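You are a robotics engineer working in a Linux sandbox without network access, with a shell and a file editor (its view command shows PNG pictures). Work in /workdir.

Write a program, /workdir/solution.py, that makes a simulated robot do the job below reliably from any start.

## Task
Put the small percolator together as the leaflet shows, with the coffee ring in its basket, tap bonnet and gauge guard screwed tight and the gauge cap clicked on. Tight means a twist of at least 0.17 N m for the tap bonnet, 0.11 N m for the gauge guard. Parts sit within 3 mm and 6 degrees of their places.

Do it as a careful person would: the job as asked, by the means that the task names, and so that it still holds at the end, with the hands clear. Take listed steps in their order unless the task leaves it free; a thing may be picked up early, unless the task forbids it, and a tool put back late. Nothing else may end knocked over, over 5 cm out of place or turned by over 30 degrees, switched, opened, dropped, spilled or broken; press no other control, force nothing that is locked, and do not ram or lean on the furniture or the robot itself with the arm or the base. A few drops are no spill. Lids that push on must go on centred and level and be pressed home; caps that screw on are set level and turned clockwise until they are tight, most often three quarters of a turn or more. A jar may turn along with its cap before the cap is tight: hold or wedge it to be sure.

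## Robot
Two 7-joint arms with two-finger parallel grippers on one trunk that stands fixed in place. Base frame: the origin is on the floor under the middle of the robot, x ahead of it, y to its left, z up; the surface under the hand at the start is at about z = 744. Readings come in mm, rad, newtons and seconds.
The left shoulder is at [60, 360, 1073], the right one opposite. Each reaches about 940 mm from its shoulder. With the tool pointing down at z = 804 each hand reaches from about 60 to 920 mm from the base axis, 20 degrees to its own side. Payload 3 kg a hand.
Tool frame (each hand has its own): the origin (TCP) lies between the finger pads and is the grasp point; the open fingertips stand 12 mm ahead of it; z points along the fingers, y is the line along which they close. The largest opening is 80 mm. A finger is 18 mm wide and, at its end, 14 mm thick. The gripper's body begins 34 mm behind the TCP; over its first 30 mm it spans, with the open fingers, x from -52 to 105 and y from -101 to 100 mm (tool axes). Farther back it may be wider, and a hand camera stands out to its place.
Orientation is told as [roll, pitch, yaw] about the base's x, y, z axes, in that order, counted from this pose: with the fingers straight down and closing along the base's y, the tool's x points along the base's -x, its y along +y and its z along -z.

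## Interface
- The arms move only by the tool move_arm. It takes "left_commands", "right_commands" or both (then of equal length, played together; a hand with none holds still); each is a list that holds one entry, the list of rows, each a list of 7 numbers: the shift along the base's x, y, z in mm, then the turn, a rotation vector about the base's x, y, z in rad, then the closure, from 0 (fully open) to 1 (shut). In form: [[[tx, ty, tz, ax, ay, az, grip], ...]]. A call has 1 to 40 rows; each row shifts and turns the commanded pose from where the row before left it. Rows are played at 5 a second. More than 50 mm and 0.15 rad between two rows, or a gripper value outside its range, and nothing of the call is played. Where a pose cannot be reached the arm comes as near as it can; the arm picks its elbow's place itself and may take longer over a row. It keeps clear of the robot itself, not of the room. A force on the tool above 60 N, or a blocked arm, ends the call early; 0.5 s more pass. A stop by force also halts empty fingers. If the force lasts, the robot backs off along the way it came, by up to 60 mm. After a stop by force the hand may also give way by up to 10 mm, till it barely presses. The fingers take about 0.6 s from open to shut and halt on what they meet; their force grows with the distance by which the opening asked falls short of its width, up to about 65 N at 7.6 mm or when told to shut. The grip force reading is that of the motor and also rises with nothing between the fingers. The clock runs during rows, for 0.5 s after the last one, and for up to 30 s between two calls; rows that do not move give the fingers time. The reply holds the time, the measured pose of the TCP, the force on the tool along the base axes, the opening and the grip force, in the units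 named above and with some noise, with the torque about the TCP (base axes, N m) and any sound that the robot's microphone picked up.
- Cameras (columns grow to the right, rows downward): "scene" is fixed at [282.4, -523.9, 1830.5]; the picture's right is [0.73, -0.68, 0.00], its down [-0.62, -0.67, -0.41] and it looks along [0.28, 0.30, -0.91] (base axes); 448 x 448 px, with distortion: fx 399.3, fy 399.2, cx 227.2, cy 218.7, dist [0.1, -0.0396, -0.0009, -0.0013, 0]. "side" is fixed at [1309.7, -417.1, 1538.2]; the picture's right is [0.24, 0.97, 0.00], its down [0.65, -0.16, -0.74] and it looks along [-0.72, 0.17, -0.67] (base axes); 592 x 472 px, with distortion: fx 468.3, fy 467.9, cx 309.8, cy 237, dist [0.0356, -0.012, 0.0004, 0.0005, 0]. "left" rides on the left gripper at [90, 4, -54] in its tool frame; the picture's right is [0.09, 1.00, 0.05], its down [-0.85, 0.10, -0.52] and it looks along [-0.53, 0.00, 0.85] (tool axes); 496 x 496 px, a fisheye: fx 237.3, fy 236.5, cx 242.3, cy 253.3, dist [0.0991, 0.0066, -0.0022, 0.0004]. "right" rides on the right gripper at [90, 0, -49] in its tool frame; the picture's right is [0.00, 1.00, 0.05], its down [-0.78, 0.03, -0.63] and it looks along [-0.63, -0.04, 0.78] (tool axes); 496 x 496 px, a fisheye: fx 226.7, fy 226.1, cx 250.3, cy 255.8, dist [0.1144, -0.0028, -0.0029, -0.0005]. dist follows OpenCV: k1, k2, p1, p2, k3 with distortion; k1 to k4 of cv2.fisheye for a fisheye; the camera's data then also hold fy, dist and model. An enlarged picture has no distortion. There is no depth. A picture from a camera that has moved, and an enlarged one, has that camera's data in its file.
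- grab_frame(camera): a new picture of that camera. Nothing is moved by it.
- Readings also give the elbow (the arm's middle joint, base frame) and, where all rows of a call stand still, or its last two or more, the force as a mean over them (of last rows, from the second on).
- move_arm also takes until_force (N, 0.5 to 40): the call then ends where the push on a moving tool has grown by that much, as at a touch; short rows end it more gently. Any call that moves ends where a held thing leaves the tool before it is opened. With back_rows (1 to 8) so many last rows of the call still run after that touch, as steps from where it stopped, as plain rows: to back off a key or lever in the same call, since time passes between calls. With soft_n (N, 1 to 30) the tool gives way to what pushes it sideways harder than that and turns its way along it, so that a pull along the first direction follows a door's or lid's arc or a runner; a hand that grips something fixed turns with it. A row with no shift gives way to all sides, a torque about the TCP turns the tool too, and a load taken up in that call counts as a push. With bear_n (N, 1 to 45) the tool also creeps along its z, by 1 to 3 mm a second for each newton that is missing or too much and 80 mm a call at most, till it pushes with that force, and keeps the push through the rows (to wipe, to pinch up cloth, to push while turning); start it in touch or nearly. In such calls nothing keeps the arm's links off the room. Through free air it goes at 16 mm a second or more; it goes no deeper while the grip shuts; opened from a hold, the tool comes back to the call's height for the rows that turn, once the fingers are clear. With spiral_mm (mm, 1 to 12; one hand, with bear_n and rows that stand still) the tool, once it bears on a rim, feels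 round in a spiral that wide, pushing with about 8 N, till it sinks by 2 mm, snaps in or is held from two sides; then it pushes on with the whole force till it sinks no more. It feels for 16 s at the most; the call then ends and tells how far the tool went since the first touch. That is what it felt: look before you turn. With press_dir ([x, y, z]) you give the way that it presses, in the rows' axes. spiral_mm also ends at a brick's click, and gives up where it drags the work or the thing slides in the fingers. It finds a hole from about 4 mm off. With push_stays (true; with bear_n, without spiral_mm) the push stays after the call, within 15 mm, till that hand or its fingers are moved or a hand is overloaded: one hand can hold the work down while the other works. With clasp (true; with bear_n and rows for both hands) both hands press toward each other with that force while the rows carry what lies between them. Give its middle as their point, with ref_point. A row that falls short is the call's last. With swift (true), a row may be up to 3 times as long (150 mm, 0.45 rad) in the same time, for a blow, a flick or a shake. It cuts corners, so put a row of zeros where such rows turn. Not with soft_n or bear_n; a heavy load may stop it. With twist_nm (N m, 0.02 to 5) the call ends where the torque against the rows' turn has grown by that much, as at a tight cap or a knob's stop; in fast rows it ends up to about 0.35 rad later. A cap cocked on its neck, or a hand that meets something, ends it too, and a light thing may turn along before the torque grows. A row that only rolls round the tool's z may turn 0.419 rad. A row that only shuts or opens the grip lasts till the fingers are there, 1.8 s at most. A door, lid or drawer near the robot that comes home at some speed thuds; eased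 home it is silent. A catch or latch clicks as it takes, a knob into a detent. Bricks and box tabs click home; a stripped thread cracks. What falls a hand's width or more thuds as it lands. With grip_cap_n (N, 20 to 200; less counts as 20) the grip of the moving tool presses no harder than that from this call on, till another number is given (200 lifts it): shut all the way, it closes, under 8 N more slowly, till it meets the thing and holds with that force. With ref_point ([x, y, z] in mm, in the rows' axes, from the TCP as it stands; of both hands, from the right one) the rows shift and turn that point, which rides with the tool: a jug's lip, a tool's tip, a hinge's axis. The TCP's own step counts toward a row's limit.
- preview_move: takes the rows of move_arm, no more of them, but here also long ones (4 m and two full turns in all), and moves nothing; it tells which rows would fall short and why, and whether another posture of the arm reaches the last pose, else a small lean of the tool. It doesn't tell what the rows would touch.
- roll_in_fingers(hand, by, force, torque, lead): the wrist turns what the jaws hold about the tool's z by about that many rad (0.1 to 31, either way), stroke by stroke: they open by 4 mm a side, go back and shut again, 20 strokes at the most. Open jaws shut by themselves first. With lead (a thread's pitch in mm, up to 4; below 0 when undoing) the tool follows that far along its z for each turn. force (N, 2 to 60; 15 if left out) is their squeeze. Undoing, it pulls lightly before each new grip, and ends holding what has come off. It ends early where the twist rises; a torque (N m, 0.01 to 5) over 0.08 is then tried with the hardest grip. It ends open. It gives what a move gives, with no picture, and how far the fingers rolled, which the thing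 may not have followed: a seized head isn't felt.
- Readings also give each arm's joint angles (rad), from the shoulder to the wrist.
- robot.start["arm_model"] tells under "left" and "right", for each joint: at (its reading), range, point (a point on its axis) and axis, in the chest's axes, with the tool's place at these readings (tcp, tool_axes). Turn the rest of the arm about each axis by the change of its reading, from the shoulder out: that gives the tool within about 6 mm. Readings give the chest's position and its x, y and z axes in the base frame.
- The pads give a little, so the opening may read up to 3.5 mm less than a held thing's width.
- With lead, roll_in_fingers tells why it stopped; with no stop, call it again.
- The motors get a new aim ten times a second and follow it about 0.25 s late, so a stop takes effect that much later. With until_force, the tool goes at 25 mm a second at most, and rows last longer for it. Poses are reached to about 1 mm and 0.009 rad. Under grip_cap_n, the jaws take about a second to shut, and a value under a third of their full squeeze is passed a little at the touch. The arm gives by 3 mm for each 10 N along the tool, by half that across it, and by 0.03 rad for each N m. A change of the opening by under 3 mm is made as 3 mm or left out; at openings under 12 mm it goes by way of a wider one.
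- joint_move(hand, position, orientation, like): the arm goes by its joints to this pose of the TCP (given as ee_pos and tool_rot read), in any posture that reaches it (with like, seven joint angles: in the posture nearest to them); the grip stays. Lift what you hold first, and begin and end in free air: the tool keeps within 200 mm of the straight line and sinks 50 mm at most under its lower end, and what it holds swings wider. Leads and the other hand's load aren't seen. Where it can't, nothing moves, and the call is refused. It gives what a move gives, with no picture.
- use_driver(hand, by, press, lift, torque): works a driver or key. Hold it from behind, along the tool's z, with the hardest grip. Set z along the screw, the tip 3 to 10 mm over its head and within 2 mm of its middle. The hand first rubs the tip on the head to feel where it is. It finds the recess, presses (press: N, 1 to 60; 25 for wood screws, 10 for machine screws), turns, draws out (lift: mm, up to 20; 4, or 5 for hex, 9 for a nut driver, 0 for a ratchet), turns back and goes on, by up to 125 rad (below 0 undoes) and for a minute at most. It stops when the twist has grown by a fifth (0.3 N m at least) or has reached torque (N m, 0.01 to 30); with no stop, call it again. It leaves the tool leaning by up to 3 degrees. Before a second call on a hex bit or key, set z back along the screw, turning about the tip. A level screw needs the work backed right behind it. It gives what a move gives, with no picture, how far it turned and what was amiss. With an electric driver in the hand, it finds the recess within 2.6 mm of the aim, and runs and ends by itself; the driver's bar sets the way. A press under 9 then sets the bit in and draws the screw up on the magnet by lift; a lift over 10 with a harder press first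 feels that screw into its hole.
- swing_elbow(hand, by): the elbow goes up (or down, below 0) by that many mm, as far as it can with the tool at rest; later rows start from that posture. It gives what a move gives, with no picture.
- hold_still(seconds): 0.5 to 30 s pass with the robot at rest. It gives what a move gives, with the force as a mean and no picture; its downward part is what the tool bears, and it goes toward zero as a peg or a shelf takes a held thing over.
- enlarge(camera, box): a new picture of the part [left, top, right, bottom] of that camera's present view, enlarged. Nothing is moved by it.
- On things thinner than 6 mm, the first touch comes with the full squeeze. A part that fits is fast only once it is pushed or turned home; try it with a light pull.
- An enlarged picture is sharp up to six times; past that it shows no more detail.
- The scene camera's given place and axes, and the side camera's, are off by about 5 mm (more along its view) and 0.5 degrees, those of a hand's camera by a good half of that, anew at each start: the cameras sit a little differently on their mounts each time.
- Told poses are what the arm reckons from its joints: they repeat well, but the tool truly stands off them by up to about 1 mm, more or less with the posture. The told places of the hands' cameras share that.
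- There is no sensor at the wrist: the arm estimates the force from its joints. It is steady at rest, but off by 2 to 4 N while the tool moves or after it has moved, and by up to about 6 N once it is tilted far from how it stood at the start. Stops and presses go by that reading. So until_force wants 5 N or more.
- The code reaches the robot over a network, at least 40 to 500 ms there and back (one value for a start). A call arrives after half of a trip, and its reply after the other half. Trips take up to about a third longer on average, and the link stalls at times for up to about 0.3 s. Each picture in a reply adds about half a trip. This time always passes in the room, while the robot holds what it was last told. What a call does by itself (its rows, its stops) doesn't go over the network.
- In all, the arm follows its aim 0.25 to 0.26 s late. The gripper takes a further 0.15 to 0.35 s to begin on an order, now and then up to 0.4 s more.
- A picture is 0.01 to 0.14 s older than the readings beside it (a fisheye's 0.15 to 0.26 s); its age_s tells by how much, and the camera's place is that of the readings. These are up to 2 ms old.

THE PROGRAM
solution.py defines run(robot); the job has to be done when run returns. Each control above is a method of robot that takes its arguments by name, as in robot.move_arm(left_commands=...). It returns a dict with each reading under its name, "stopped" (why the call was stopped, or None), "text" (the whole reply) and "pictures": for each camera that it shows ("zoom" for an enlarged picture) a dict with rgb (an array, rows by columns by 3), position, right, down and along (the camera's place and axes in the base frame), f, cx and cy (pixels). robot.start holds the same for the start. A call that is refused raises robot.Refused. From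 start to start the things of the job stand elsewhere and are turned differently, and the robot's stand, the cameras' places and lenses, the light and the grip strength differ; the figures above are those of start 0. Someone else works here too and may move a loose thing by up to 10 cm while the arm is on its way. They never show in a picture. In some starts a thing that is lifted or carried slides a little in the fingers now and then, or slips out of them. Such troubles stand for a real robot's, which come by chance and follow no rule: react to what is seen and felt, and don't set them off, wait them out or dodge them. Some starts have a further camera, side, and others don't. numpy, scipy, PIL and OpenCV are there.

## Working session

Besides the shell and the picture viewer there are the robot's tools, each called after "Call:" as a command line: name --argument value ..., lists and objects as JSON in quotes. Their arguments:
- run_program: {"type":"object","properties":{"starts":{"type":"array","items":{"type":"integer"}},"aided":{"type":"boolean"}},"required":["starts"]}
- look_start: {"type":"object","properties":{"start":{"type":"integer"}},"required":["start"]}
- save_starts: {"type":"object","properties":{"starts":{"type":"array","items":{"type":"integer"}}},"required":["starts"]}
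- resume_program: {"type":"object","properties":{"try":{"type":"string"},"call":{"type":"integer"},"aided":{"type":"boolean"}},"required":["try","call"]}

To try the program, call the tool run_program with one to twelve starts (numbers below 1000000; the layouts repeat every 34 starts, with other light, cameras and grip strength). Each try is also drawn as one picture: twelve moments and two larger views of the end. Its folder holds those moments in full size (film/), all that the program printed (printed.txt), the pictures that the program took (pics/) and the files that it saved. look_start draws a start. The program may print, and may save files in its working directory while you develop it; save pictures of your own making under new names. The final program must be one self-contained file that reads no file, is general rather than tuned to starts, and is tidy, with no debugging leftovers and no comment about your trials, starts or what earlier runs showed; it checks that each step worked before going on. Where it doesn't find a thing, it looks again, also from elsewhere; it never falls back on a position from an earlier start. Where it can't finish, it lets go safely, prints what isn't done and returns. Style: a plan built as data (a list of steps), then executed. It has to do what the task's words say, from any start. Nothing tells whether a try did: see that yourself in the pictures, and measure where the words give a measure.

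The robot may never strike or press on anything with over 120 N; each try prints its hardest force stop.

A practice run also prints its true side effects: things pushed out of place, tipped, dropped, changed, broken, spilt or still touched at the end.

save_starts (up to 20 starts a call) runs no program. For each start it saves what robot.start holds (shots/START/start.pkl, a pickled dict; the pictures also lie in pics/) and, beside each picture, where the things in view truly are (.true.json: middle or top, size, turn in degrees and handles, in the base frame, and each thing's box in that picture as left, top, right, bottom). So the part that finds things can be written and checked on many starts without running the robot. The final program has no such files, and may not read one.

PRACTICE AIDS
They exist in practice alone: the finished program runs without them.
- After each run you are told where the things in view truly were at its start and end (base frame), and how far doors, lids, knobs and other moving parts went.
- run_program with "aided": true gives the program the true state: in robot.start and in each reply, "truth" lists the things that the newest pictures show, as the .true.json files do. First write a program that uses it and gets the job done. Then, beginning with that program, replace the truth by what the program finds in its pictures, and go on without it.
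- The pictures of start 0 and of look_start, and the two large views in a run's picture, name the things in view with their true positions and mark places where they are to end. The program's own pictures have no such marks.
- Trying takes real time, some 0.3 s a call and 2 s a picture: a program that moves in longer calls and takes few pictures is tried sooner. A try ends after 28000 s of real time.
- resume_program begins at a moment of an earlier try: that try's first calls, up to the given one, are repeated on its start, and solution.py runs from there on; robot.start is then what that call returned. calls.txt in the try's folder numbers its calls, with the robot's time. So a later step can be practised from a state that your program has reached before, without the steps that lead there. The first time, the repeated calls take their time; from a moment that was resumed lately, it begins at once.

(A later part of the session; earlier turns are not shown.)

```bash
cd /workdir && cat dev/c_shapes.py dev/c_things.py
```

```text
# ---------------------------------------------------------------- shapes
# A piece tells its surface (cloud), the edges that show from an eye, as points and
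# tangents (edges), and which lines of sight it cuts (cuts).

ORIGIN = Pose(vec(0, 0, 0))


def along(a, b, step):
    """Evenly spread points between a and b."""
    count = max(1, round(float(norm(b - a)) / step))
    return a + (np.arange(count)[:, None] + 0.5) / count * (b - a)


def spun(profile, angle):
    return profile[..., :1] * level(angle) + profile[..., 1:] * UP


class Lathe:
    """A turned piece; its profile of (radius, height) runs counter-clockwise."""

    def __init__(self, profile, at=ORIGIN):
        self.at, self.a = at, np.array(profile, float)
        self.b = np.roll(self.a, -1, 0)
        self.normal = unit((self.b - self.a)[:, ::-1] * (1, -1))
        step = 0.45 * np.sqrt(self.a[:, 0].max())
        rings, flanks = [], []
        for a, b, normal, before in zip(self.a, self.b, self.normal, np.roll(self.normal, 1, 0)):
            if a[0] > 0:
                angle = along(vec(0), vec(2 * pi), step / a[0])[:, 0]
                rings.append([spun(v, angle) for v in (a + 0.03 * (normal + before), normal, before)]
                             + [level(angle + pi / 2)])
            if a[0] + b[0] > 0 and normal[0] != 0:
                flanks += [(point + 0.03 * normal, normal, unit(b - a)) for point in along(a, b, 1.5 * step)]
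        self.rings, self.flanks = np.concatenate(rings, 1), np.array(flanks).transpose(1, 0, 2)

    def cloud(self):
        profile = np.concatenate([self.a] + [along(a, b, 2.5) for a, b in zip(self.a, self.b)])
        return np.concatenate([spun(point, span(0, 2 * pi, 2.5 / max(point[0], 1))) for point in profile])

    def edges(self, eye):
        points, one, other, tangents = self.rings
        faces = (np.sum((eye - points) * one, 1) > 0).astype(int) + (np.sum((eye - points) * other, 1) > 0)
        shown = (faces == 1) | (faces == 2) & (np.sum(one * other, 1) < 0.8)
        point, normal, slope = self.flanks
        cosine = (point[:, 0] - normal[:, 1] / normal[:, 0] * (eye[2] - point[:, 1])) / (norm(eye[:2]) + 1e-9)
        grazed = (np.abs(cosine) < 1) & (normal[:, 0] > 0)
        angles = [heading(eye) + sign * np.arccos(cosine[grazed]) for sign in (1, -1)]
        return (np.concatenate([points[shown]] + [spun(point[grazed], angle) for angle in angles]),
                np.concatenate([tangents[shown]] + [spun(slope[grazed], angle) for angle in angles]))

    def cuts(self, eye, sights):
        (out, up), (run, rise) = self.normal.T, (self.b - self.a).T
        u, v = np.sum(self.normal * self.a, 1) - up * eye[2], -up * sights[:, 2:]
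        ss, se, ee = norm(sights[:, :2])[:, None] ** 2, sights[:, :2] @ eye[:2, None], eye[:2] @ eye[:2]
        A, B, C = out ** 2 * ss - v * v + 1e-12, out ** 2 * se - u * v, out ** 2 * ee - u * u
        t = (np.multiply.outer((-1, 1), np.sqrt((B * B - A * C).clip(0))) - B) / A
        r = np.sqrt(np.abs(ee + t * (2 * se + t * ss))) - self.a[:, 0]
        z = eye[2] + t * sights[:, 2:] - self.a[:, 1]
        share = (r * run + z * rise) / (run * run + rise * rise)
        return ((np.abs(t - 0.5) < 0.5) & (np.abs(share - 0.5) <= 0.5) & (np.abs(r * out + z * up) < 0.01)).any((0, 2))


class Lines:
    """Straight edges without a body."""

    def __init__(self, ends, step, at=ORIGIN):
        self.at, ends = at, np.array(ends, float)
        runs = [along(a, b, step) for a, b in ends]
        self.points = np.concatenate(runs)
        self.tangents = np.repeat(unit(ends[:, 1] - ends[:, 0]), [len(run) for run in runs], 0)

    def cloud(self):
        return self.points

    def edges(self, eye):
        return self.points, self.tangents

    def cuts(self, eye, sights):
        return np.zeros(len(sights), bool)


class Block:
    """A box; only its edges along the given axes are looked for."""

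    def __init__(self, low, high, at=ORIGIN, sharp=""):
        self.at, self.low, self.high = at, vec(*low), vec(*high)
        corners = lattice(*zip(self.low - 0.03, self.high + 0.03))
        ends = [(a, b) for a in corners for b in corners if (a != b).sum() == 1 and (a <= b).all()]
        lines = Lines(ends, 0.4 * np.sqrt(norm(self.high - self.low)))
        keep = lines.tangents @ [axis in sharp for axis in "xyz"] > 0.5
        self.points, self.tangents = lines.points[keep], lines.tangents[keep]

    def cloud(self):
        return box_points(self.low, self.high, 3)

    def edges(self, eye):
        return self.points, self.tangents

    def cuts(self, eye, sights):
        a, b = (self.low - eye) / (sights + 1e-12), (self.high - eye) / (sights + 1e-12)
        return np.minimum(a, b).max(1).clip(0) < np.maximum(a, b).min(1).clip(None, 1)


class Coil:
    """A spring of four turns with flat ends."""

    def __init__(self, radius, height, wire):
        self.at, self.wire = ORIGIN, wire
        turns = span(0, 4, 1 / 24)
        rise = np.interp(turns, (0.65, 3.35), (wire, height - wire))
        self.core = radius * level(2 * pi * turns) + rise[:, None] * UP
        self.tangents = unit(np.gradient(self.core, axis=0))

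    def cloud(self):
        return np.concatenate([self.core + self.wire * way for way in (UP, -UP, level(heading(self.core)))])

    def edges(self, eye):
        aside = self.wire * unit(np.cross(self.tangents, self.core - eye))
        return np.r_[self.core + aside, self.core - aside], np.r_[self.tangents, self.tangents]

    def cuts(self, eye, sights):
        beads = np.r_[self.core, (self.core[1:] + self.core[:-1]) / 2] - eye
        ahead = unit(sights) @ beads.T
        return ((norm(beads) ** 2 - ahead ** 2 < self.wire ** 2) & (ahead < norm(sights)[:, None] - 2.5)).any(1)


class Shape:
    """A thing made of pieces.

    spots: pairs of a colour and points that show it;
    lying: the (lean, roll) in degrees at which it can rest besides upright;
    yaws: the headings at which it is sought upright; spins: how many turns about z a fit tries;
    rough: how far its true edges may lie off these."""

    def __init__(self, *pieces, spots=(), lying=(), yaws=(0.0,), spins=1, rough=0.25):
        self.pieces, self.spots, self.lying = pieces, spots, lying
        self.yaws, self.spins, self.rough = yaws, spins, rough
        self.cloud = np.concatenate([piece.at.out(piece.cloud()) for piece in pieces])
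        self.middle = (self.cloud.min(0) + self.cloud.max(0)) / 2
        self.size = norm(self.cloud - self.middle).max()
        self.radius, self.height = norm(self.cloud[:, :2]).max(), self.cloud[:, 2].max()

    def hides(self, eye, points):
        sights, hidden = points - eye, np.zeros(len(points), bool)
        nearest = (sights @ (self.middle - eye) / norm(sights) ** 2).clip(0, 1)
        near = norm(eye + nearest[:, None] * sights - self.middle) < self.size
        for piece in self.pieces if near.any() else ():
            hidden[near] |= piece.cuts(piece.at.into(eye), sights[near] @ piece.at.R)
        return hidden

    def edges(self, eye):
        found = [(piece.at, *piece.edges(piece.at.into(eye))) for piece in self.pieces]
        points = np.concatenate([at.out(points) for at, points, _ in found])
        tangents = np.concatenate([tangents @ at.R.T for at, _, tangents in found])
        shown = ~self.hides(eye, points)
        return points[shown], tangents[shown]


def pipe(toward, height, radius, length):
    """A pipe that leaves the pot's wall."""
    axes = turn(heading(toward) * UP) @ turn(vec(0, pi / 2, 0))
    return Lathe([(0, 0), (radius, 0), (radius, length), (0, length)], Pose(84 * unit(toward) + height * UP, axes))


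def circle(radius, height):
    return spun(vec(radius, height), np.arange(8) * pi / 4)


def spring(radius, height, wire, colour):
    coil = Coil(radius, height, wire)
    return Shape(coil, spots=[(colour, coil.core[48::3])], lying=FLAT, spins=6)


def holder(x, y, inner, top):
    return Lathe([(inner, TRAY_FLOOR), (inner + 3.2, TRAY_FLOOR), (inner + 3.2, top), (inner, top)], Pose(vec(x, y, 0)))


def tray(*holders):
    pieces = [Block((-135, -135, 0), (135, 135, TRAY_FLOOR - 0.1))]
    for side in np.arange(4) * pi / 2:
        pieces += [Lines([((139, -122, 10.5), (139, 122, 10.5))], 5, upright(AXIS, side)),
                   Block((134, -127, 0), (138.5, 127, 10.4), upright(AXIS, side)),
                   Block((184, -12, 0), (190, 12, 10.4), upright(AXIS, side + pi / 4))]
    return Shape(*pieces, *holders, yaws=span(-0.75, 0.75, 0.07), rough=0.6)


def leaflet():
    sheet = Pose(vec(0, 0, 1.5), turn(vec(0, rad(29), 0)))
    rules = ([((-1.1, y, 8), (-1.1, y, 270)) for y in (-122, -41, 41, 122)]
             + [((-1.1, -203, z), (-1.1, 203, z)) for z in (8, 97, 184, 270)])
    return Shape(Block((-1, -210, 0), (1, 210, 297), sheet, "yz"), Lines(rules, 8, sheet),
                 Block((4, -205, 10), (12, 205, 303), sheet), yaws=span(-0.8, 0.8, 0.06), rough=1.5)


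TRAY_FLOOR, RIM = 4.0, 225.0
AXIS, TAP, GAUGE = vec(0, 0, 0), vec(130.7, 0, 0), 119 * level(rad(50))
STANDING, FLAT = [(0, 0)], [(90, 0)]
POT, TRAYS = "percolator", ("basket tray", "lid tray")
SHAPES = {
    POT: Shape(
        Lathe([(0, 5), (86.2, 5), (86.2, 55.6), (85.2, 55.7), (85.2, 223), (83, 223.2), (83, 58), (26, 58), (26, 72),
               (22.7, 72), (19.7, 65.5), (19.7, 61), (0, 61)]),
        Block((-25, 86, 188), (25, 112, 195), sharp="xy"), Block((-25, -112, 188), (25, -86, 195), sharp="xy"),
        Lathe([(0, 45.5), (5.7, 45.5), (7.4, 67.5), (12.8, 67.5), (12.8, 73.5), (0, 73.5)], Pose(TAP)),
        Lathe([(9.4, 73.5), (12.8, 73.5), (12.8, 97.4), (10.7, 97.4), (9.4, 96.1)], Pose(TAP)),
        Lathe([(0, 62.8), (11.8, 62.8), (11.8, 81), (7.45, 81), (7.45, 88.3), (0, 88.3)], Pose(GAUGE)),
        pipe(TAP, 78, 6.9, 37), pipe(GAUGE, 69.5, 5.3, 28), yaws=np.arange(36) * pi / 18, rough=0.3),
    "basket tray": tray(holder(90, -85, 20.4, 10.3), holder(-50, 100, 10.2, 10)),
    "lid tray": tray(holder(99.5, 99.5, 12.1, 24), holder(29.5, 99.5, 7.6, 24)),
    "leaflet": leaflet(),
    "pump stem": Shape(
        Lathe([(0, 0), (19.4, 0), (19.4, 1.3), (5, 7), (5, 68.6), (9, 68.6), (9, 71), (5, 71), (5, 148.3),
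               (3.6, 149.7), (0, 149.7)]), lying=[(95, 0)]),
    "stem spring": spring(7.93, 15.8, 0.9, "grey"),
    "basket": Shape(
        Lathe([(5.4, 0), (66, 0), (66, 41.7), (63.2, 41.7), (63.2, 1.5), (9, 1.5), (9, 47.9), (5.4, 47.9)]), rough=0.3),
    "coffee ring": Shape(
        Lathe([(20, 2), (26, 0), (41, 0), (47, 2.5), (52.4, 8.5), (47.5, 15.3), (41, 18.3), (26, 18.3),
               (20.2, 16.2), (17, 13), (15.3, 9)]), rough=0.4),
    "spreader plate": Shape(
        Lathe([(9.8, 0), (68.2, 0), (68.2, 1.3), (13.5, 1.3), (13.5, 15.3), (9.8, 15.3)]), rough=0.3),
    "lid": Shape(
        Lathe([(0, 0), (81, 0), (81, 7.5), (87.8, 7.5), (87.8, 10.1), (8.5, 25), (8.5, 32.2), (16.3, 32.2),
               (16.3, 44), (14, 46.5), (0, 46.5)]), rough=0.3),
    "seat cup": Shape(
        Lathe([(0, 0), (6, 0), (9, 3.7), (9, 15.8), (4, 15.8), (4, 36.8), (3.2, 37.8), (0, 37.8)]),
        spots=[("red", circle(7, 12))], lying=FLAT),
    "tap spring": spring(6.62, 13.8, 0.8, "gold"),
    "bonnet": Shape(
        Lathe([(0, 21), (13.5, 21), (13.5, 0), (17.6, 0), (17.6, 9), (17, 9), (17, 24.7), (13, 28.8), (0, 28.8)]),
        Block((-9.5, -3.7, 28.8), (9.5, 3.7, 54.8), sharp="xyz"),
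        spots=[("red", circle(2, 47)), ("black", circle(13, 13))], lying=[(92, 0), (103, 90)], spins=5),
    "gauge guard": Shape(
        Lathe([(7.8, 0), (10.85, 0), (10.85, 124.6), (8.7, 124.6), (7.8, 123.6)]),
        spots=[("black", circle(8, 113))], lying=FLAT),
    "sight tube": Shape(
        Lathe([(0, 0), (6.5, 0), (6.5, 125.3), (5.7, 126.6), (0, 126.6)]), spots=[("grey", circle(3, 123))], lying=FLAT),
    "gauge cap": Shape(
        Lathe([(0, 18), (11, 18), (11, 0), (14.85, 0), (14.85, 8.1), (14.75, 8.1), (14.75, 19.7), (12, 23.8), (0, 23.8)]),
        spots=[("grey", circle(7, 22))], lying=FLAT),
}
```

```bash
cd /workdir && cat dev/d_vision.py dev/d_hand.py dev/g_scene.py
```

```text
# ---------------------------------------------------------------- vision

RANDOM = np.random.default_rng(0)


class View:
    """A picture with its camera; `covers` are the (shape, pose) pairs that block its sight."""

    def __init__(self, picture, mount=ORIGIN, covers=()):
        axes = np.c_[picture["right"], picture["down"], picture["along"]]
        self.camera = Pose(np.array(picture["position"], float), Rotation.from_matrix(axes).as_matrix()) @ mount
        self.eye, self.rgb, self.covers = self.camera.p, picture["rgb"], list(covers)
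        self.focal, self.centre = vec(picture["f"], picture.get("fy", picture["f"])), vec(picture["cx"], picture["cy"])
        self.fisheye, self.dist = picture.get("model") == "fisheye", picture.get("dist")
        self.size, self.fields = np.array(self.rgb.shape[1::-1]), {}

    def project(self, points):
        x, y, z = np.moveaxis(self.camera.into(points).astype(np.float32), -1, 0)
        if self.fisheye:
            r = np.hypot(x, y) + 1e-6
            angle = np.arctan2(r, z).clip(0, 1.4)
            scale = angle * np.polyval(np.float32([*self.dist[::-1], 1]), angle * angle) / r
        else:
            scale = 1 / z.clip(1)
            if self.dist is not None:
                square = ((x * x + y * y) * scale * scale).clip(0, 1)
                scale *= 1 + square * (float(self.dist[0]) + square * float(self.dist[1]))
        return np.stack([x * scale, y * scale], -1) * np.float32(self.focal) + np.float32(self.centre)

    def shows(self, points, things=()):
        """Which points lie in the picture and behind none of the covers and things."""
        shown = (np.abs(self.project(points) - self.size / 2) < self.size / 2 - 3).all(1)
        shown &= unit(points - self.eye) @ self.camera.axis > 0.5
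        for shape, pose in self.covers + list(things):
            shown[shown] = ~shape.hides(pose.into(self.eye), pose.into(points[shown]))
        return shown

    def scale(self, point):
        """Pixels to the mm at this point."""
        return self.focal[0] / max(norm(point - self.eye), 30)

    @cached_property
    def colours(self):
        """For each colour a map, from 0 to 1, of where it shows."""
        r, g, b = np.log(np.moveaxis(self.rgb, 2, 0) + np.float32(8))
        yellow, bright = (r + g) / 2 - b, self.rgb.max(2) / np.float32(np.percentile(self.rgb.max(2), 80) + 1)
        margins = {"blue": [b - r - 0.15], "red": [r - g - 0.42], "gold": [yellow - 0.28, 0.55 - r + g],
                   "black": [0.55 - bright, yellow + 0.25], "grey": [0.25 - np.abs(yellow - 0.03), bright - 0.35]}
        return {colour: (0.5 + 5 * np.min(margin, 0)).clip(0, 1) for colour, margin in margins.items()}

    @cached_property
    def blues(self):
        """This view with nothing in it but where it is blue."""
        view = copy(self)
        view.rgb, view.fields = np.dstack([60 + 120 * self.colours["blue"]] * 3), {}
        vars(view).pop("contours", None)
        return view

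    def colour(self, colour, points):
        return cv2.remap(self.colours[colour], self.project(points), None, cv2.INTER_LINEAR)

    @cached_property
    def contours(self):
        """At each edge pixel, the edge's direction as a doubled angle, weighted by its strength."""
        image = cv2.GaussianBlur(np.sqrt(self.rgb.astype(np.float32) + 6), (0, 0), 0.9)
        dx, dy = cv2.Scharr(image, -1, 1, 0), cv2.Scharr(image, -1, 0, 1)
        doubled = np.sum((dx + 1j * dy) ** 2, 2)
        slope = np.sqrt(doubled)
        slope /= max(np.percentile(np.abs(slope[self.rgb.max(2) > 12]), 30), 0.5)
        edges = cv2.Canny(np.int16(30 * slope.real), np.int16(30 * slope.imag), 70, 130, L2gradient=True) > 0
        crisp = cv2.morphologyEx(np.abs(slope), cv2.MORPH_TOPHAT, np.ones((7, 7))) / 4.5
        doubled *= edges * crisp ** 3 / (1 + crisp ** 3) / (np.abs(doubled) + 1e-6)
        return np.dstack([doubled.real, doubled.imag]).astype(np.float32)

    def field(self, blur):
        grade = round(2 * np.log2(np.clip(blur, 1, 20)))
        if grade not in self.fields:
            blur = 2 ** (grade / 2)
            spread = cv2.GaussianBlur(self.contours, (0, 0), blur) * np.float32(2.6 * blur)
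            self.fields[grade] = spread / np.maximum(np.hypot(spread[..., :1], spread[..., 1:]), 1)
        return self.fields[grade]

    def match(self, points, tangents, blur):
        """From -1 to 1: how well the picture's edges bear out each of these rows of edge points."""
        at = self.project(points)
        dx, dy = np.moveaxis(self.project(points + tangents) - at, -1, 0)
        seen = cv2.remap(self.field(blur), at, None, cv2.INTER_LINEAR)
        return (seen[..., 0] * (dy * dy - dx * dx) - 2 * seen[..., 1] * dx * dy) / (dx * dx + dy * dy + 1e-9)


@dataclass(frozen=True)
class Fit:
    pose: Pose
    match: float  # the share of the edges in sight that the pictures bear out
    sight: float  # the share of the edges that are in sight


def best_of(fits):
    return max(fits, key=lambda fit: fit.match, default=Fit(ORIGIN, 0.0, 0.0))


def edges_in_sight(shape, pose, view, things):
    points, tangents = shape.edges(pose.into(view.eye))
    shown = view.shows(pose.out(points), things)
    return points[shown], tangents[shown], shown.mean() if len(shown) else 0.0


class Fitting:
    """Seeks the pose near a guess at which a shape's edges lie on those of the views.

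    `doubt` tells how far it may shift along and turn about each axis of the frame `about`.
    A change holds these six amounts as multiples of the doubt."""

    def __init__(self, shape, guess, views, doubt, things=(), about=None):
        self.shape, self.views, self.things, self.doubt = shape, views, things, np.array(doubt, float)
        self.about = about or Pose(guess.out(shape.middle))
        self.within = self.about.inverse() @ guess

    def pose(self, change):
        change = change * self.doubt
        return self.about @ Pose(change[:3], turn(change[3:])) @ self.within

    def gather(self, change):
        """Takes the edges in sight, and how far a change moves each of them across the picture."""
        pose, self.edges, self.sight, effects = self.pose(change), [], 0.0, []
        for view in self.views:
            points, tangents, share = edges_in_sight(self.shape, pose, view, self.things)
            if len(points) > 8:
                every, self.sight = ceil(len(points) / 200), max(self.sight, share)
                points, tangents = points[::every], tangents[::every]
                across = unit(np.cross(tangents, points - pose.into(view.eye)))
                self.edges.append((view, points, tangents, across, view.scale(pose.out(points).mean(0))))
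                across = across @ pose.R.T @ self.about.R
                effects.append(np.c_[across, np.cross(self.about.into(pose.out(points)), across)] * self.doubt)
        self.effect = np.concatenate(effects) if effects else None
        return bool(effects)

    def matches(self, changes, blur):
        changes = changes * self.doubt
        R = self.about.R @ turn(changes[:, 3:])
        p, R = self.about.out(changes[:, :3]) + R @ self.within.p, (R @ self.within.R).transpose(0, 2, 1)
        return np.concatenate([view.match(p[:, None] + points @ R, tangents @ R, blur * scale)
                               for view, points, tangents, _, scale in self.edges], 1)

    def polish(self, change):
        """Draws each edge to the nearest one in its picture."""
        pose, steps, weights, misses = self.pose(change), span(-3, 3, 0.5)[:, None], [], []
        for view, points, tangents, across, scale in self.edges:
            width = max(self.shape.rough, 1 / scale)
            seen = view.match(pose.out(points + width * steps[..., None] * across), tangents @ pose.R.T, width * scale / 2)
            seen = seen.clip(1e-3) ** 2 * np.exp(-steps ** 2 / 4)
            weights.append(0.15 * np.sqrt(seen.max(0)) / width ** 2)
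            misses.append(width * np.sum(seen * steps, 0) / seen.sum(0))
        pull, hold = self.effect.T * np.concatenate(weights), 2 / (2 + change ** 2)
        return change + np.linalg.solve(pull @ self.effect + np.diag(hold), pull @ np.concatenate(misses) - hold * change)

    def coloured(self, pose):
        """1 if enough of the shape's spots show their colours, less if not."""
        shares = [1.0]
        for colour, points in self.shape.spots:
            points = pose.out(points)
            seen = np.concatenate([view.colour(colour, points[None])[0][view.shows(points, self.things)]
                                   for view in self.views])
            shares += [seen.mean() / 0.5] if len(seen) > 3 else []
        return min(shares)

    def solve(self, reach):
        """`reach` is how far off the edges may be; a random search narrows down from there."""
        best = np.zeros((1, 6))
        for stage, radius in enumerate(np.geomspace(reach, 0.4, 3 + ceil(2.2 * np.log(reach / 0.4)))):
            if stage % 3 == 0 and not self.gather(best[0]):
                return Fit(self.pose(best[0]), 0.0, 0.0)
            firmness = self.effect.T @ self.effect * 4 / len(self.effect) / radius ** 2 + np.eye(6) * reach / radius
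            jumps = RANDOM.multivariate_normal(np.zeros(6), np.linalg.inv(firmness), 90 if stage else 300)
            parents = np.r_[best, np.zeros((1, 6))]
            changes = np.r_[parents, np.resize(parents, jumps.shape) + jumps]
            match = self.matches(changes, max(self.shape.rough, 0.35 * radius)).mean(1)
            best = changes[np.argsort(0.012 * np.log1p(changes ** 2).sum(1) - match)[:7]]
        change = best[0]
        for _ in range(5):
            change = self.polish(change)
        match = self.matches(change[None], self.shape.rough).mean() * self.coloured(self.pose(change))
        return Fit(self.pose(change), float(match), self.sight)


def scan(shape, places, rests, views, blur, count):
    """The best few of all the poses made of one of the places and one of the rests."""
    total = np.zeros((len(rests), len(places)))
    for view in views:
        known = {}
        for row, rest in zip(total, rests):
            middles = places + rest.out(shape.middle)
            eyes = (view.eye - middles) @ rest.R
            keys = np.rint(np.c_[5 * unit(eyes), 2 * np.log(norm(eyes))]) @ (1, 16, 256, 4096)
            for key in np.unique(keys):
                group = np.flatnonzero(keys == key)[:30000]
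                if key not in known:
                    points, tangents = shape.edges(shape.middle + eyes[group].mean(0))
                    some = np.linspace(0, len(points) - 1, 48).astype(int)
                    known[key] = points[some], tangents[some]
                points, tangents = known[key]
                row[group] += view.match(places[group, None] + rest.out(points), tangents @ rest.R.T,
                                         blur * view.scale(middles[group[0]])).mean(1)
                for colour, spots in shape.spots:
                    row[group] += view.colour(colour, places[group, None] + rest.out(spots)).mean(1).clip(0, 0.6)
    found = []
    for _ in range(min(count, total.size)):
        i, j = np.unravel_index(total.argmax(), total.shape)
        found.append(rests[i].shifted(places[j]))
        for row, rest in zip(total, rests):
            if np.trace(rest.R.T @ rests[i].R) > 2.4:
                row[norm(places - places[j]) < max(4 * blur, 0.4 * shape.radius)] = -9
    return found


@lru_cache
def hand_shape(gap):
    """The hand at this opening, with the edges of its fingers that its own camera sees."""
    a, z, t, g = 8.85, -5.0, 9.5, 3.8
    ends = np.array([
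        ((a, 0, z), (a, t, z)), ((a, t, z), (a, t, 8)), ((a, 0, z), (a, 0, g - 2.2)), ((a, 14.4, z), (a, 14.4, 8)),
        ((a, 0, g - 2.2), (a, 1.6, g)), ((a, 1.6, g), (a, 0, g + 2.2)), ((a, 0, z), (2.2, 0, z)),
        ((2.2, 0, z), (0, 1.6, z)), ((0, 1.6, z), (-2.2, 0, z)), ((-2.2, 0, z), (-a, 0, z)),
        ((-a, 0, z), (-a, 8.4, z)), ((-a, 8.4, z), (a, 8.4, z)), ((8.55, 1, 10.4), (8.55, t, 10.4)),
        ((9.86, 25.7, -21), (9.86, 25.7, -31)), ((8.74, 15.26, z), (9.86, 25.7, -21)),
        ((-a, 8.4, z), (-10.36, 18.1, -24))]) + vec(0, gap / 2, 0)
    pieces = [Block((-30, -110, -100), (22, 110, -33)), Lines(np.r_[ends, ends * (1, -1, 1)], 1.0)]
    for at in (ORIGIN, upright((0, 0, 0), pi)):
        pieces += [Block((-8.3, gap / 2 + 1.7, -4.9), (8.3, gap / 2 + 14.2, 10.2), at),
                   Block((-8.3, -4, 0), (8.3, 2.5, 38), at @ Pose(vec(0, gap / 2 + 12, -6), turn(vec(-2.62, 0, 0))))]
    return Shape(*pieces)


def find_mount(views, tool, gap):
    """How a hand's camera truly sits, from enlarged views of its open fingers."""
    shape, camera = Shape(hand_shape(gap).pieces[1], rough=0.12), views[0].camera
    shifts = lattice(*[span(-9, 9, 0.9)] * 3)
    guesses = scan(shape, shifts, [tool], views, 0.5, 3)
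    fit = best_of(Fitting(shape, guess, views, [4] * 3 + [0.014] * 3).solve(1.0) for guess in guesses)
    return camera.inverse() @ tool @ fit.pose.inverse() @ camera, fit.match


# ---------------------------------------------------------------- what stands where

def suited(name, views):
    return [view.blues for view in views] if name in TRAYS else views


class Scene:
    def __init__(self, table):
        self.table, self.poses, self.seated = table, {}, []

    def things(self, *without):
        return [(SHAPES[name], pose) for name, pose in self.poses.items() if name not in without]

    def relief(self, *without):
        return Relief(self.table, [pose.out(shape.cloud) for shape, pose in self.things(*without)])

    def note(self, name, pose):
        """Parts that sit in the pot go with it."""
        for part in self.seated if name == POT else ():
            self.poses[part] = pose @ self.poses[POT].inverse() @ self.poses[part]
        self.poses[name] = pose

    def off_trays(self, points):
        """How far each point lies outside the nearest tray."""
        return np.min([np.full(len(points), np.inf)] + [np.abs(self.poses[name].into(points)[:, :2]).max(1) - 138
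                                                        for name in TRAYS if name in self.poses], 0)

    def ground(self, middle, radius, step):
        """Points on the table and the trays' floors."""
        points = lattice(*[span(-radius, radius, step)] * 2, [0])
        points = points[norm(points) <= radius] + vec(*middle[:2], self.table)
        return points + np.multiply.outer(self.off_trays(points) < 0, TRAY_FLOOR * UP)

    def fit(self, name, guess, views, reach, spin=False):
        """Fits a thing that rests on the table or a tray."""
        shape, views = SHAPES[name], suited(name, views)
        if guess.lean > 0.3:
            doubt, turns = (reach, reach, 1.5, 0.08, 0.08, 0.15), 1
        else:
            swing = 0.3 if shape.spins > 1 else reach / 150 * (len(shape.pieces) > 1)
            doubt, turns = (reach, reach, 0.4, 0.001, 0.001, swing), shape.spins if spin else 1
        return best_of(Fitting(shape, guess @ upright(AXIS, 2 * pi * k / turns), views, doubt, self.things(name)).solve(reach)
                       for k in range(turns))

    def guesses(self, name, views, middle, radius, rests, count):
        """Where in this circle the thing may be, by these views."""
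        shape, views = SHAPES[name], suited(name, views)
        step = 0.75 * np.sqrt(shape.size)
        places = self.ground(middle, radius, step)
        if shape.size > 100:
            places[:, 2] = self.table
        poses = []
        for lean, roll in np.radians(rests):
            axes = turn(vec(0, lean, 0)) @ turn(roll * UP)
            foot = -axes @ shape.middle * (1, 1, 0) - (shape.cloud @ axes[2]).min() * UP if lean else AXIS
            yaws = np.arange(0, 2 * pi, 1.6 * step / shape.size) if lean else shape.yaws
            poses += [upright(AXIS, yaw) @ Pose(foot, axes) for yaw in yaws]
        if shape.size < 100:
            places = places[self.relief(name, *TRAYS).lack(places[:, None], 6, 0) < 0.5]
            places = places[views[0].shows(places + poses[0].out(shape.middle), self.things(name, *TRAYS))]
        return scan(shape, places, poses, views, 0.6 * step, count)
```

```bash
cd /workdir && cat dev/e_plan.py dev/f_arm.py dev/g_exp.py dev/h_exp.py
```

```text
# ---------------------------------------------------------------- planning

WIDEST = 80.0
PAD = 3.5  # the pads' middle lies this far ahead of the TCP
HAND = np.concatenate([
    box_points((-21, -101, -60), (21, 101, -34), 14), box_points((-29, -101, -105), (29, 101, -70), 18),
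    box_points((-52, -17, -82), (-30, 17, -44), 13), box_points((30, -26, -92), (107, 26, -46), 15),
    (46 * level(span(0, 2 * pi, 0.3)) + span(-230, -110, 20)[:, None, None] * UP).reshape(-1, 3),
    box_points((-25, -88, -160), (25, 88, -125), 25)])
YAWS = np.arange(24) * pi / 12
TILTS = np.radians([0, -8, 8, -15, 15, -22, 22, -30, 28])
STEEP_TILTS = np.radians([-55, -48, -41, -34, -27, -20, 0, 16, 22, 28])


def finger_points(inner, outer):
    """The room that both fingers take at openings between inner and outer."""
    one = np.concatenate([
        box_points((-9, inner / 2 + 3, -5), (9, outer / 2 + 14, 12), 4.5),
        box_points((-10, inner / 2 + 12, -34), (10, outer / 2 + 25, -16), 7)])
    return np.r_[one, one * vec(1, -1, 1)]


class Relief:
    """How high things stand over the table, as a map."""

    CELL, CORNER, SIZE = 2.0, vec(-100, -1000), (700, 1000)

    def __init__(self, table, clouds):
        points = np.concatenate([np.zeros((1, 3)), *clouds])
        self.maps = {0: np.full(self.SIZE, table, np.float32)}
        np.maximum.at(self.maps[0], self.cells(points), points[:, 2].astype(np.float32))

    def cells(self, points):
        index = np.rint((points[..., :2] - self.CORNER) / self.CELL).astype(int)
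        return index[..., 0].clip(0, self.SIZE[0] - 1), index[..., 1].clip(0, self.SIZE[1] - 1)

    def lack(self, points, aside, above):
        """By how much each set of points must rise to keep these distances."""
        if aside not in self.maps:
            size = 2 * ceil(aside / self.CELL) + 1
            disc = cv2.getStructuringElement(cv2.MORPH_ELLIPSE, (size, size))
            self.maps[aside] = cv2.dilate(self.maps[0], disc)
        return np.max(self.maps[aside][self.cells(points)] + above - points[..., 2], -1)


@dataclass(frozen=True)
class Stance:
    """A pose of one hand with level jaws."""
    p: np.ndarray
    yaw: float
    tilt: float
    cost: float = 0.0

    @property
    def pose(self):
        return Pose(self.p, attitude(self.yaw, self.tilt))

    def raised(self, height):
        return replace(self, p=self.p + height * UP)


def stance_of(pose):
    x, y, z = pose.R.T
    return Stance(pose.p, atan2(-y[0], y[1]), atan2(-x[2], -z[2]))


def carried(points, p, R):
    return p[:, None] + points @ R.transpose(0, 2, 1)


def rate(chain, relief, p, yaw, tilt, fingers, rise, top):
    """The stances that can be had at most `rise` above p and left upward to `top`, best first."""
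    R = attitude(yaw, tilt)
    hand, tips = carried(HAND, p, R), carried(fingers, p, R)
    lack = np.maximum(relief.lack(hand, 5, 3.5), relief.lack(tips, 2, 1.2)).clip(0)
    keep = lack <= rise
    if not keep.any():
        return []
    cramped = ((relief.lack(hand, 14, 9) > lack).astype(float) + (relief.lack(hand, 9, 5) > lack)
               + 1.5 * (relief.lack(tips, 5, 0) > lack + 3))[keep]
    p, yaw, tilt, lack = (p + lack[:, None] * UP)[keep], yaw[keep], tilt[keep], lack[keep]
    q, slack = chain.posture(p, yaw, tilt)
    high = np.c_[p[:, :2], np.maximum(p[:, 2] + 30, np.broadcast_to(top, keep.shape)[keep])]
    slack = np.minimum(slack, chain.posture(high, yaw, tilt)[1] + 0.04)
    arm = chain.underside(q)
    fine = (slack > 0.08) & (relief.lack(arm, 14, 5) <= 0)
    cost = (cramped + (relief.lack(arm, 30, 30) > 0) + (tilt / rad(20)) ** 2 + lack / 10
            + 2 * (1 - slack / 0.4).clip(0) ** 2 + 0.03 * q[:, 6] ** 2 + 0.5 * q[:, 4] ** 2)
    yaw = chain.unwrap(p, yaw)
    return [Stance(p[i], yaw[i], tilt[i], cost[i]) for i in np.argsort(cost) if fine[i]]


def arch(heights):
    """The lowest profile without dips that lies over all these heights."""
    n = np.arange(len(heights))
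    i, j, k = n[:, None, None], n[None, :, None], n[None, None, :]
    chord = heights[i] + (heights[j] - heights[i]) * (k - i) / np.maximum(j - i, 1)
    return np.where((i <= k) & (k <= j), chord, -np.inf).max((0, 1))


def route(chain, relief, start, goal, load):
    """Stances that lead up from start, over everything and down to goal, or None."""
    yaws = [chain.unwrap(end.p, end.yaw) for end in (start, goal)]
    count = 2 + int(max(norm(goal.p - start.p) / 32, abs(yaws[1] - yaws[0]) / 0.12,
                        abs(goal.tilt - start.tilt) / 0.08))
    share = np.linspace(0, 1, count)
    yaw, tilt = np.linspace(*yaws, count), np.linspace(start.tilt, goal.tilt, count)
    R, points = attitude(yaw, tilt), np.r_[HAND, load]
    for margin, pull in ((26, 0), (26, 70), (26, -70), (14, 0), (14, 70), (14, 140), (9, 40)):
        p = np.linspace(start.p, goal.p, count)
        p -= (pull * np.sin(pi * share))[:, None] * level(heading(p - chain.shoulder))
        lack = np.maximum(relief.lack(carried(points, p, R), margin, margin), 0)
        p[:, 2] += np.maximum.reduce([np.r_[0, lack[:-1]], lack, np.r_[lack[1:], 0]])
        for _ in range(3):
            p[:, 2] = arch(p[:, 2])
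            q, slack = chain.posture(p, yaw, tilt)
            lack = relief.lack(chain.underside(q), margin, margin).clip(0)
            p[:, 2] += 1.5 * lack
            if slack.min() < 0.02 or not lack.any():
                break
        if slack.min() >= 0.02 and not lack.any():
            return [Stance(*values) for values in zip(p, yaw, tilt)] + [replace(goal, yaw=yaws[1])]
    return None


# ---------------------------------------------------------------- the arms

class Arm:
    def __init__(self, robot, side):
        self.robot, self.side = robot, side
        self.chain = Chain(robot.start, side)
        self.reply = robot.start
        self.aim = self.pose
        self.closure = 1 - min(self.gap, WIDEST) / WIDEST

    def reading(self, name):
        return np.array(self.reply[f"{self.side}_{name}"], float)

    @property
    def pose(self):
        axes = Rotation.from_euler("xyz", self.reading("tool_rot")).as_matrix() @ TOOL_DOWN
        return Pose(self.reading("ee_pos"), axes)

    @property
    def stance(self):
        return stance_of(self.aim)

    @property
    def gap(self):
        return float(self.reading("finger_gap"))

    def call(self, control, **arguments):
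        try:
            self.reply = getattr(self.robot, control)(**arguments)
        except self.robot.Refused as refusal:
            raise Trouble(f"{control} was refused: {refusal}") from None

    def play(self, poses, **options):
        """Goes through the poses, a row each; tells why it stopped early, or None."""
        for first in range(0, len(poses), 40):
            chunk = poses[first:first + 40]
            rows = [[*map(float, b.p - a.p), *map(float, rotvec(b.R @ a.R.T)), self.closure]
                    for a, b in zip([self.aim] + chunk, chunk)]
            self.call("move_arm", **{f"{self.side}_commands": [rows]}, **options)
            now, self.aim = self.pose, chunk[-1]
            if self.reply["stopped"] or norm(now.p - self.aim.p) > 2 or norm(rotvec(now.R @ self.aim.R.T)) > 0.02:
                self.aim = now
            if self.reply["stopped"]:
                return self.reply["stopped"]
        return None

    def line(self, start, goal, step=35, swing=0.13):
        shift, turned = goal.p - start.p, rotvec(goal.R @ start.R.T)
        count = max(1, ceil(norm(shift) / step), ceil(norm(turned) / swing))
        return [Pose(start.p + s * shift, turn(s * turned) @ start.R) for s in np.arange(1, count + 1) / count]

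    def go(self, goal, step=35, **options):
        return self.play(self.line(self.aim, goal, step), **options)

    def shift(self, shift, step=35, **options):
        return self.go(self.aim.shifted(shift), step, **options)

    def follow(self, stances):
        """Travels along a route, and raises the elbow whenever it has sunk aside."""
        poses = [self.aim]
        for stance in stances:
            poses += self.line(poses[-1], stance.pose, 42)
        poses = poses[1:]
        while poses:
            if abs(self.reading("joint angles")[2]) > 0.3:
                self.call("swing_elbow", hand=self.side, by=150)
            q, count = self.reading("joint angles")[None], 0
            while count < len(poses) and (count < 4 or abs(q[0, 2]) < 0.55):
                q, _ = self.chain.solve(poses[count].p[None], poses[count].R[None], q, 3)
                count += 1
            stop = self.play(poses[:count])
            if stop or norm(self.pose.p - poses[count - 1].p) > 10:
                raise Trouble(f"the {self.side} arm was held up on its way ({stop})")
            poses = poses[count:]

    def open(self, gap):
        self.closure = 1 - min(gap, WIDEST) / WIDEST
        self.play([self.aim])

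    def shut(self, force):
        self.closure = 1.0
        self.play([self.aim], grip_cap_n=force)

    def lower(self, depth, step=1.0, force=6):
        """Goes down till it has gone that far or has met something; tells which."""
        return bool(self.shift(-depth * UP, step, until_force=force))


@dataclass(frozen=True)
class Step:
    part: str
    seat: np.ndarray
    entry: float
    home: float
    drop: float
    width: float
    bite: float
    aside: float = 0.0
    over: tuple = ()
    finish: str = ""
    play: float = 16

AXIS = vec(0, 0, 0)
PLAN = [
    Step("pump stem", AXIS, 72, 62, 10, 10, 135),
    Step("stem spring", AXIS, 212, 133.5, 72, 19, 3, over=("pump stem",)),
    Step("basket", AXIS, 212, 149.5, 30, 18, 36, over=("pump stem",)),
    Step("coffee ring", AXIS, 212, 152, 70, 35, 2, aside=32, play=8),
    Step("spreader plate", AXIS, 212, 192, 12, 27, 6),
    Step("lid", AXIS, 225, 217.5, 2, 33, 31, finish="press"),
    Step("seat cup", TAP, 97.5, 72, 8, 8, 28, finish="press"),
    Step("tap spring", TAP, 110, 86.5, 14, 16, 2, over=("seat cup",)),
    Step("bonnet", TAP, 110, 88, 2, 34.5, 7, over=("seat cup", "tap spring"), finish="screw"),
    Step("gauge guard", GAUGE, 90.5, 82.5, 2, 22, 105, finish="screw"),
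    Step("sight tube", GAUGE, 207.5, 90.5, 12, 13, 115),
    Step("gauge cap", GAUGE, 217.5, 201, 2, 30, 7, over=("sight tube", "gauge guard"), finish="click"),
]
TRUE = {"pump stem": "pump stem", "stem spring": "stem spring", "basket": "coffee basket", "coffee ring": "coffee filter ring",
        "spreader plate": "spreader plate", "lid": "percolator lid", "seat cup": "tap seat cup", "tap spring": "tap spring",
        "bonnet": "tap bonnet", "gauge guard": "gauge guard", "sight tube": "sight tube", "gauge cap": "gauge cap"}


def world_of(T):
    W = {}
    for n, m in TRUE.items():
        if m in T:
            t = T[m]
            R = turn(rad(t["yaw"]) * UP) @ turn(vec(0, rad(t["tilt"]), 0))
            W[n] = Pose(vec(*t["centre"]) - R[:, 2] * t["size"][2] / 2, R)
    if "small percolator" in T:
        t = T["small percolator"]; a = rad(t["yaw"])
        W["percolator"] = upright((t["centre"][0] - 28.5 * sin(a), t["centre"][1] + 28.5 * cos(a), t["foot_top_z"][0]), a - pi / 2)
    for n in ("basket tray", "lid tray"):
        if n in T:
            W[n] = upright((*T[n]["centre"][:2], T[n]["foot_top_z"][0]), rad(T[n]["yaw"] + 90))
    if "percolator leaflet" in T:
        t = T["percolator leaflet"]; a = rad(t["yaw"] + 90)
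        W["leaflet"] = upright(vec(*t["centre"][:2], t["foot_top_z"][0]) - 96 * level(a), a)
    elif "basket tray" in W:
        a = rad(T["basket tray"]["yaw"] + 90)
        W["leaflet"] = upright(W["basket tray"].p + 235 * level(a), a)
    return W


class Planner:
    def __init__(self, chains, world):
        self.chains, self.world = chains, world

    def relief(self, *without):
        return Relief(self.world["percolator"].p[2], [
            pose.out(SHAPES[name].cloud) for name, pose in self.world.items() if name not in without])

    def takes(self, side, step, relief):
        pose = self.world[step.part]
        yaw, tilt = lattice(YAWS, TILTS).T
        R = attitude(yaw, tilt)
        height = step.bite + 8.5 * np.cos(tilt) + 8.85 * np.abs(np.sin(tilt))
        p = pose.p + height[:, None] * UP + step.aside * R[..., 1] - PAD * R[..., 2]
        return rate(self.chains[side], relief, p, yaw, tilt, finger_points(step.width, step.width + step.play), 3, p[:, 2] + 60)

    def puts(self, side, step, held, seat, relief):
        tilt = np.full(len(YAWS), atan2(-held.axis[0], -held.axis[2]))
        p = seat + step.home * UP - apply(attitude(YAWS, tilt), held.p)
        clear = 225 if step.seat is AXIS else step.entry
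        return rate(self.chains[side], relief, p, YAWS, tilt, finger_points(step.width, step.width + 8), step.drop, p[:, 2] + clear - step.home + 14)

    def plan(self, step, sides=("left", "right")):
        relief, under = self.relief(step.part), self.relief(step.part, *step.over)
        seat, options = self.world["percolator"].out(step.seat), []
        for side in sides:
            takes = self.takes(side, step, relief)
            for tilt in {take.tilt for take in takes}:
                best = [take for take in takes if take.tilt == tilt][:6]
                held = best[0].pose.inverse() @ self.world[step.part]
                puts = self.puts(side, step, held, seat, under)
                if step.finish == "screw":
                    puts = [replace(p, cost=p.cost + 8 - min(8, sum(abs(o.yaw - p.yaw + 0.6) < 0.75 for o in puts)) * 1.0) for p in puts]
                options += [(a.cost + b.cost + 0.15 * abs(a.yaw - b.yaw), side, a, b) for a in best for b in puts]
        options.sort(key=lambda o: o[0])
        for cost, side, take, put in options[:30]:
            held = take.pose.inverse() @ self.world[step.part]
            load = np.r_[finger_points(step.width, step.width), held.out(SHAPES[step.part].cloud[::7])]
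            way = route(self.chains[side], relief, take.raised(30), put.raised(step.entry - step.home + 12), load)
            if way:
                return cost, side, take, put
        return None

LOG = []
np.set_printoptions(suppress=True)
def log(*a):
    LOG.append(" ".join(str(np.round(x, 2)) if isinstance(x, (np.ndarray, float)) else str(x) for x in a))
    open("log.txt", "w").write("\n".join(LOG) + "\n")

def project(c, P):
    d = np.atleast_2d(P) - c['position']; x, y, z = d @ c['right'], d @ c['down'], d @ c['along']
    if c.get('model') == 'fisheye':
        r = np.hypot(x, y) + 1e-9; t = np.arctan2(r, z); k = c['dist']
        s = t * (1 + k[0] * t**2 + k[1] * t**4 + k[2] * t**6 + k[3] * t**8) / r; a, b = x * s, y * s
    else:
        a, b = x / z, y / z
    return np.c_[c['f'] * a + c['cx'], c.get('fy', c['f']) * b + c['cy']]

class Exp:
    def __init__(s, robot):
        s.robot = robot; s.arms = {h: Arm(robot, h) for h in ("left", "right")}
        s.T = {t["name"]: t for t in robot.start["truth"]}; s.world = world_of(s.T)
        s.P = Planner({h: a.chain for h, a in s.arms.items()}, s.world); s.n = 0; s.z0 = s.world["percolator"].p[2]
        s.done = set()
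    def snap(s, arm, tag, at=None, size=120):
        r = s.robot.grab_frame(camera=arm.side); c = r["pictures"][arm.side]; s.T.update({t["name"]: t for t in r["truth"]})
        st = {k: v for k, v in arm.reply.items() if k not in ("pictures", "text", "truth")}
        s.n += 1; z = None
        if at is not None:
            u = project(c, at)[0]; h = size / 2 / norm(at - c["position"]) * c["f"]
            z = s.robot.enlarge(camera=arm.side, box=[int(v) for v in np.clip([*(u - h), *(u + h)], 0, 496)])["pictures"]["zoom"]
            cv2.imwrite(f"z{s.n:02d}_{tag}.png", z["rgb"][:, :, ::-1])
        import pickle; pickle.dump((c, z, st, r["truth"], arm.side), open(f"z{s.n:02d}_{tag}.pkl", "wb"))
        return {t["name"]: t for t in r["truth"]}
    def tell(s, arm, what, held=None):
        rel = "" if held is None else s.world["percolator"].into((arm.pose @ held).p)
        log("  ", what, "stop", str(arm.reply["stopped"])[:60], "foot", rel, "gap", arm.gap, "gf", arm.reading("grasp_force"), "F", arm.reading("ft_force"), "T", arm.reading("ft_torque"),
            [l for l in arm.reply["text"].split("\n") if not l.startswith(("left", "right", "time", "chest", "truth", "stop")) and len(l) < 300])
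    def travel(s, arm, goal, load, *without):
        way = route(arm.chain, s.P.relief(*without), arm.stance, goal, load)
        if way is None: raise Trouble("no way")
        arm.follow(way)
    def park(s, arm):
        out = np.sign(arm.chain.shoulder[1]); p = arm.chain.shoulder + 400 * level(out * 0.85); p[2] = s.z0 + 340
        if norm(arm.aim.p - p) > 20: s.travel(arm, Stance(p, out * 0.85, 0.0), finger_points(0, 80))
    def where(s, step, seen):
        if TRUE[step.part] not in seen: return log("   unseen")
        w = world_of(s.T); log("   TRUE in pot frame", w["percolator"].into(w[step.part].p) - step.seat, "tilt", s.T[TRUE[step.part]]["tilt"], "yaw", s.T[TRUE[step.part]]["yaw"], "pot", w["percolator"].p, s.T["small percolator"]["yaw"])
    def do(s, step):
        cost, side, take, put = s.P.plan(step); arm = s.arms[side]; tag = step.part.replace(" ", "_")
        log(step.part, side, "tilt", np.degrees(take.tilt), "yaws", np.degrees([take.yaw, put.yaw]), "cost", cost)
        s.park(s.arms["left" if side == "right" else "right"])
        arm.open(step.width + step.play)
        s.travel(arm, take.raised(50), finger_points(0, arm.gap))
        seen = s.snap(arm, tag + "_a", s.world[step.part].p + step.bite * UP)
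        moved = False
        for n, new in world_of(s.T).items():
            if n not in s.done and n != "leaflet" and norm(new.p - s.world[n].p) > 1.5:
                log("   MOVED", n, s.world[n].p, new.p); s.world[n] = new; moved = True
        if moved: return s.do(step)
        arm.go(take.pose, 5, until_force=7); s.tell(arm, "down")
        arm.shut(25); s.tell(arm, "shut")
        held = arm.pose.inverse() @ s.world[step.part]
        arm.shift(30 * UP, 10); s.tell(arm, "lift")
        foot = s.world["percolator"].into((put.pose @ held).p)[2]
        load = np.r_[finger_points(step.width, step.width), held.out(SHAPES[step.part].cloud[::7])]
        seat = s.world["percolator"].out(step.seat)
        above = replace(put, p=seat + (step.entry + 12) * UP - put.pose.R @ held.p)
        s.travel(arm, above, load, step.part); s.tell(arm, "above", held)
        seen = s.snap(arm, tag + "_b", seat + (step.entry + 12) * UP); s.where(step, seen)
        if TRUE[step.part] in seen:
            new = arm.pose.inverse() @ world_of(s.T)[step.part]; log("   slide", new.p - held.p, new.axis - held.axis)
        depth = step.entry + 12 - foot + (0 if foot > step.home + 1 else 6)
        if depth > 8: arm.lower(8, 2); depth -= 8
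        if depth > 0: arm.lower(depth)
        s.tell(arm, "lowered", held)
        s.snap(arm, tag + "_c", seat + (step.entry) * UP, 80)
        if step.finish in ("press", "click"):
            arm.shut(60)
            for f in (6, 10, 15, 20, 30):
                arm.play([arm.aim] * 8, bear_n=f, press_dir=[0, 0, -1]); s.tell(arm, f"press {f}", held)
        if step.finish == "screw":
            s.screw(arm, step, held, seat)
        arm.open(step.width + 8); s.tell(arm, "open")
        arm.shift(45 * UP, 15); s.done.add(step.part)
        s.world[step.part] = s.world["percolator"] @ Pose(step.seat + step.home * UP)
        seen = s.snap(arm, tag + "_d", seat + min(step.entry, step.home + 20) * UP, 140); s.where(step, seen)
    def screw(s, arm, step, held, seat):
        st = arm.stance; relief = s.P.relief(step.part, *step.over)
        yaws = st.yaw + np.radians(np.arange(-90, 91, 5)); off = st.p - seat
        p = seat + apply(turn(np.multiply.outer(yaws - st.yaw, UP)), off)
        ok = rate(arm.chain, relief, p, yaws, np.full(len(yaws), st.tilt), finger_points(step.width, step.width + 8), 0.5, p[:, 2])
        ok = sorted(round(np.degrees(wrap(o.yaw - st.yaw))) for o in ok); log("   free yaws", ok)
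        hi = lo = 0
        while hi + 5 in ok: hi += 5
        while lo - 5 in ok: lo -= 5
        def arc(a, b, d):
            n = max(1, ceil(abs(b - a) / d)); base = arm.aim; centre = Pose(seat)
            return [centre @ upright((0, 0, 0), rad((b - a) * k / n)) @ centre.inverse() @ base for k in range(1, n + 1)]
        at = 0; grip = 20; stuck = 0; last = None
        for k in range(26):
            tz = []
            while at > lo:
                b = max(lo, at - 10); arm.play(arc(at, b, 2.5)); at = b; tz.append(arm.reading("ft_torque")[2])
                if "heard" in arm.reply["text"]: s.tell(arm, "HEARD", held)
            log("   tz", np.array(tz)); s.tell(arm, f"turn {k} grip {grip}", held)
            s.where(step, s.snap(arm, f"turn{k}")); yaw = s.T[TRUE[step.part]]["yaw"]
            if last is not None and abs(np.degrees(wrap(rad(last - yaw)))) < 0.6 * (hi - lo):
                stuck += 1; grip = (20, 20, 30, 45, 65, 65)[stuck]
                if stuck == 5: break
            last = yaw
            arm.open(step.width + 8); arm.play(arc(at, hi, 7)); at = hi; arm.shut(grip)

def run(robot):
    e = Exp(robot)
    for step in PLAN[6:10]:
        try: e.do(step)
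        except Trouble as t: log("TROUBLE", t); return
    for a in e.arms.values(): e.park(a)
```

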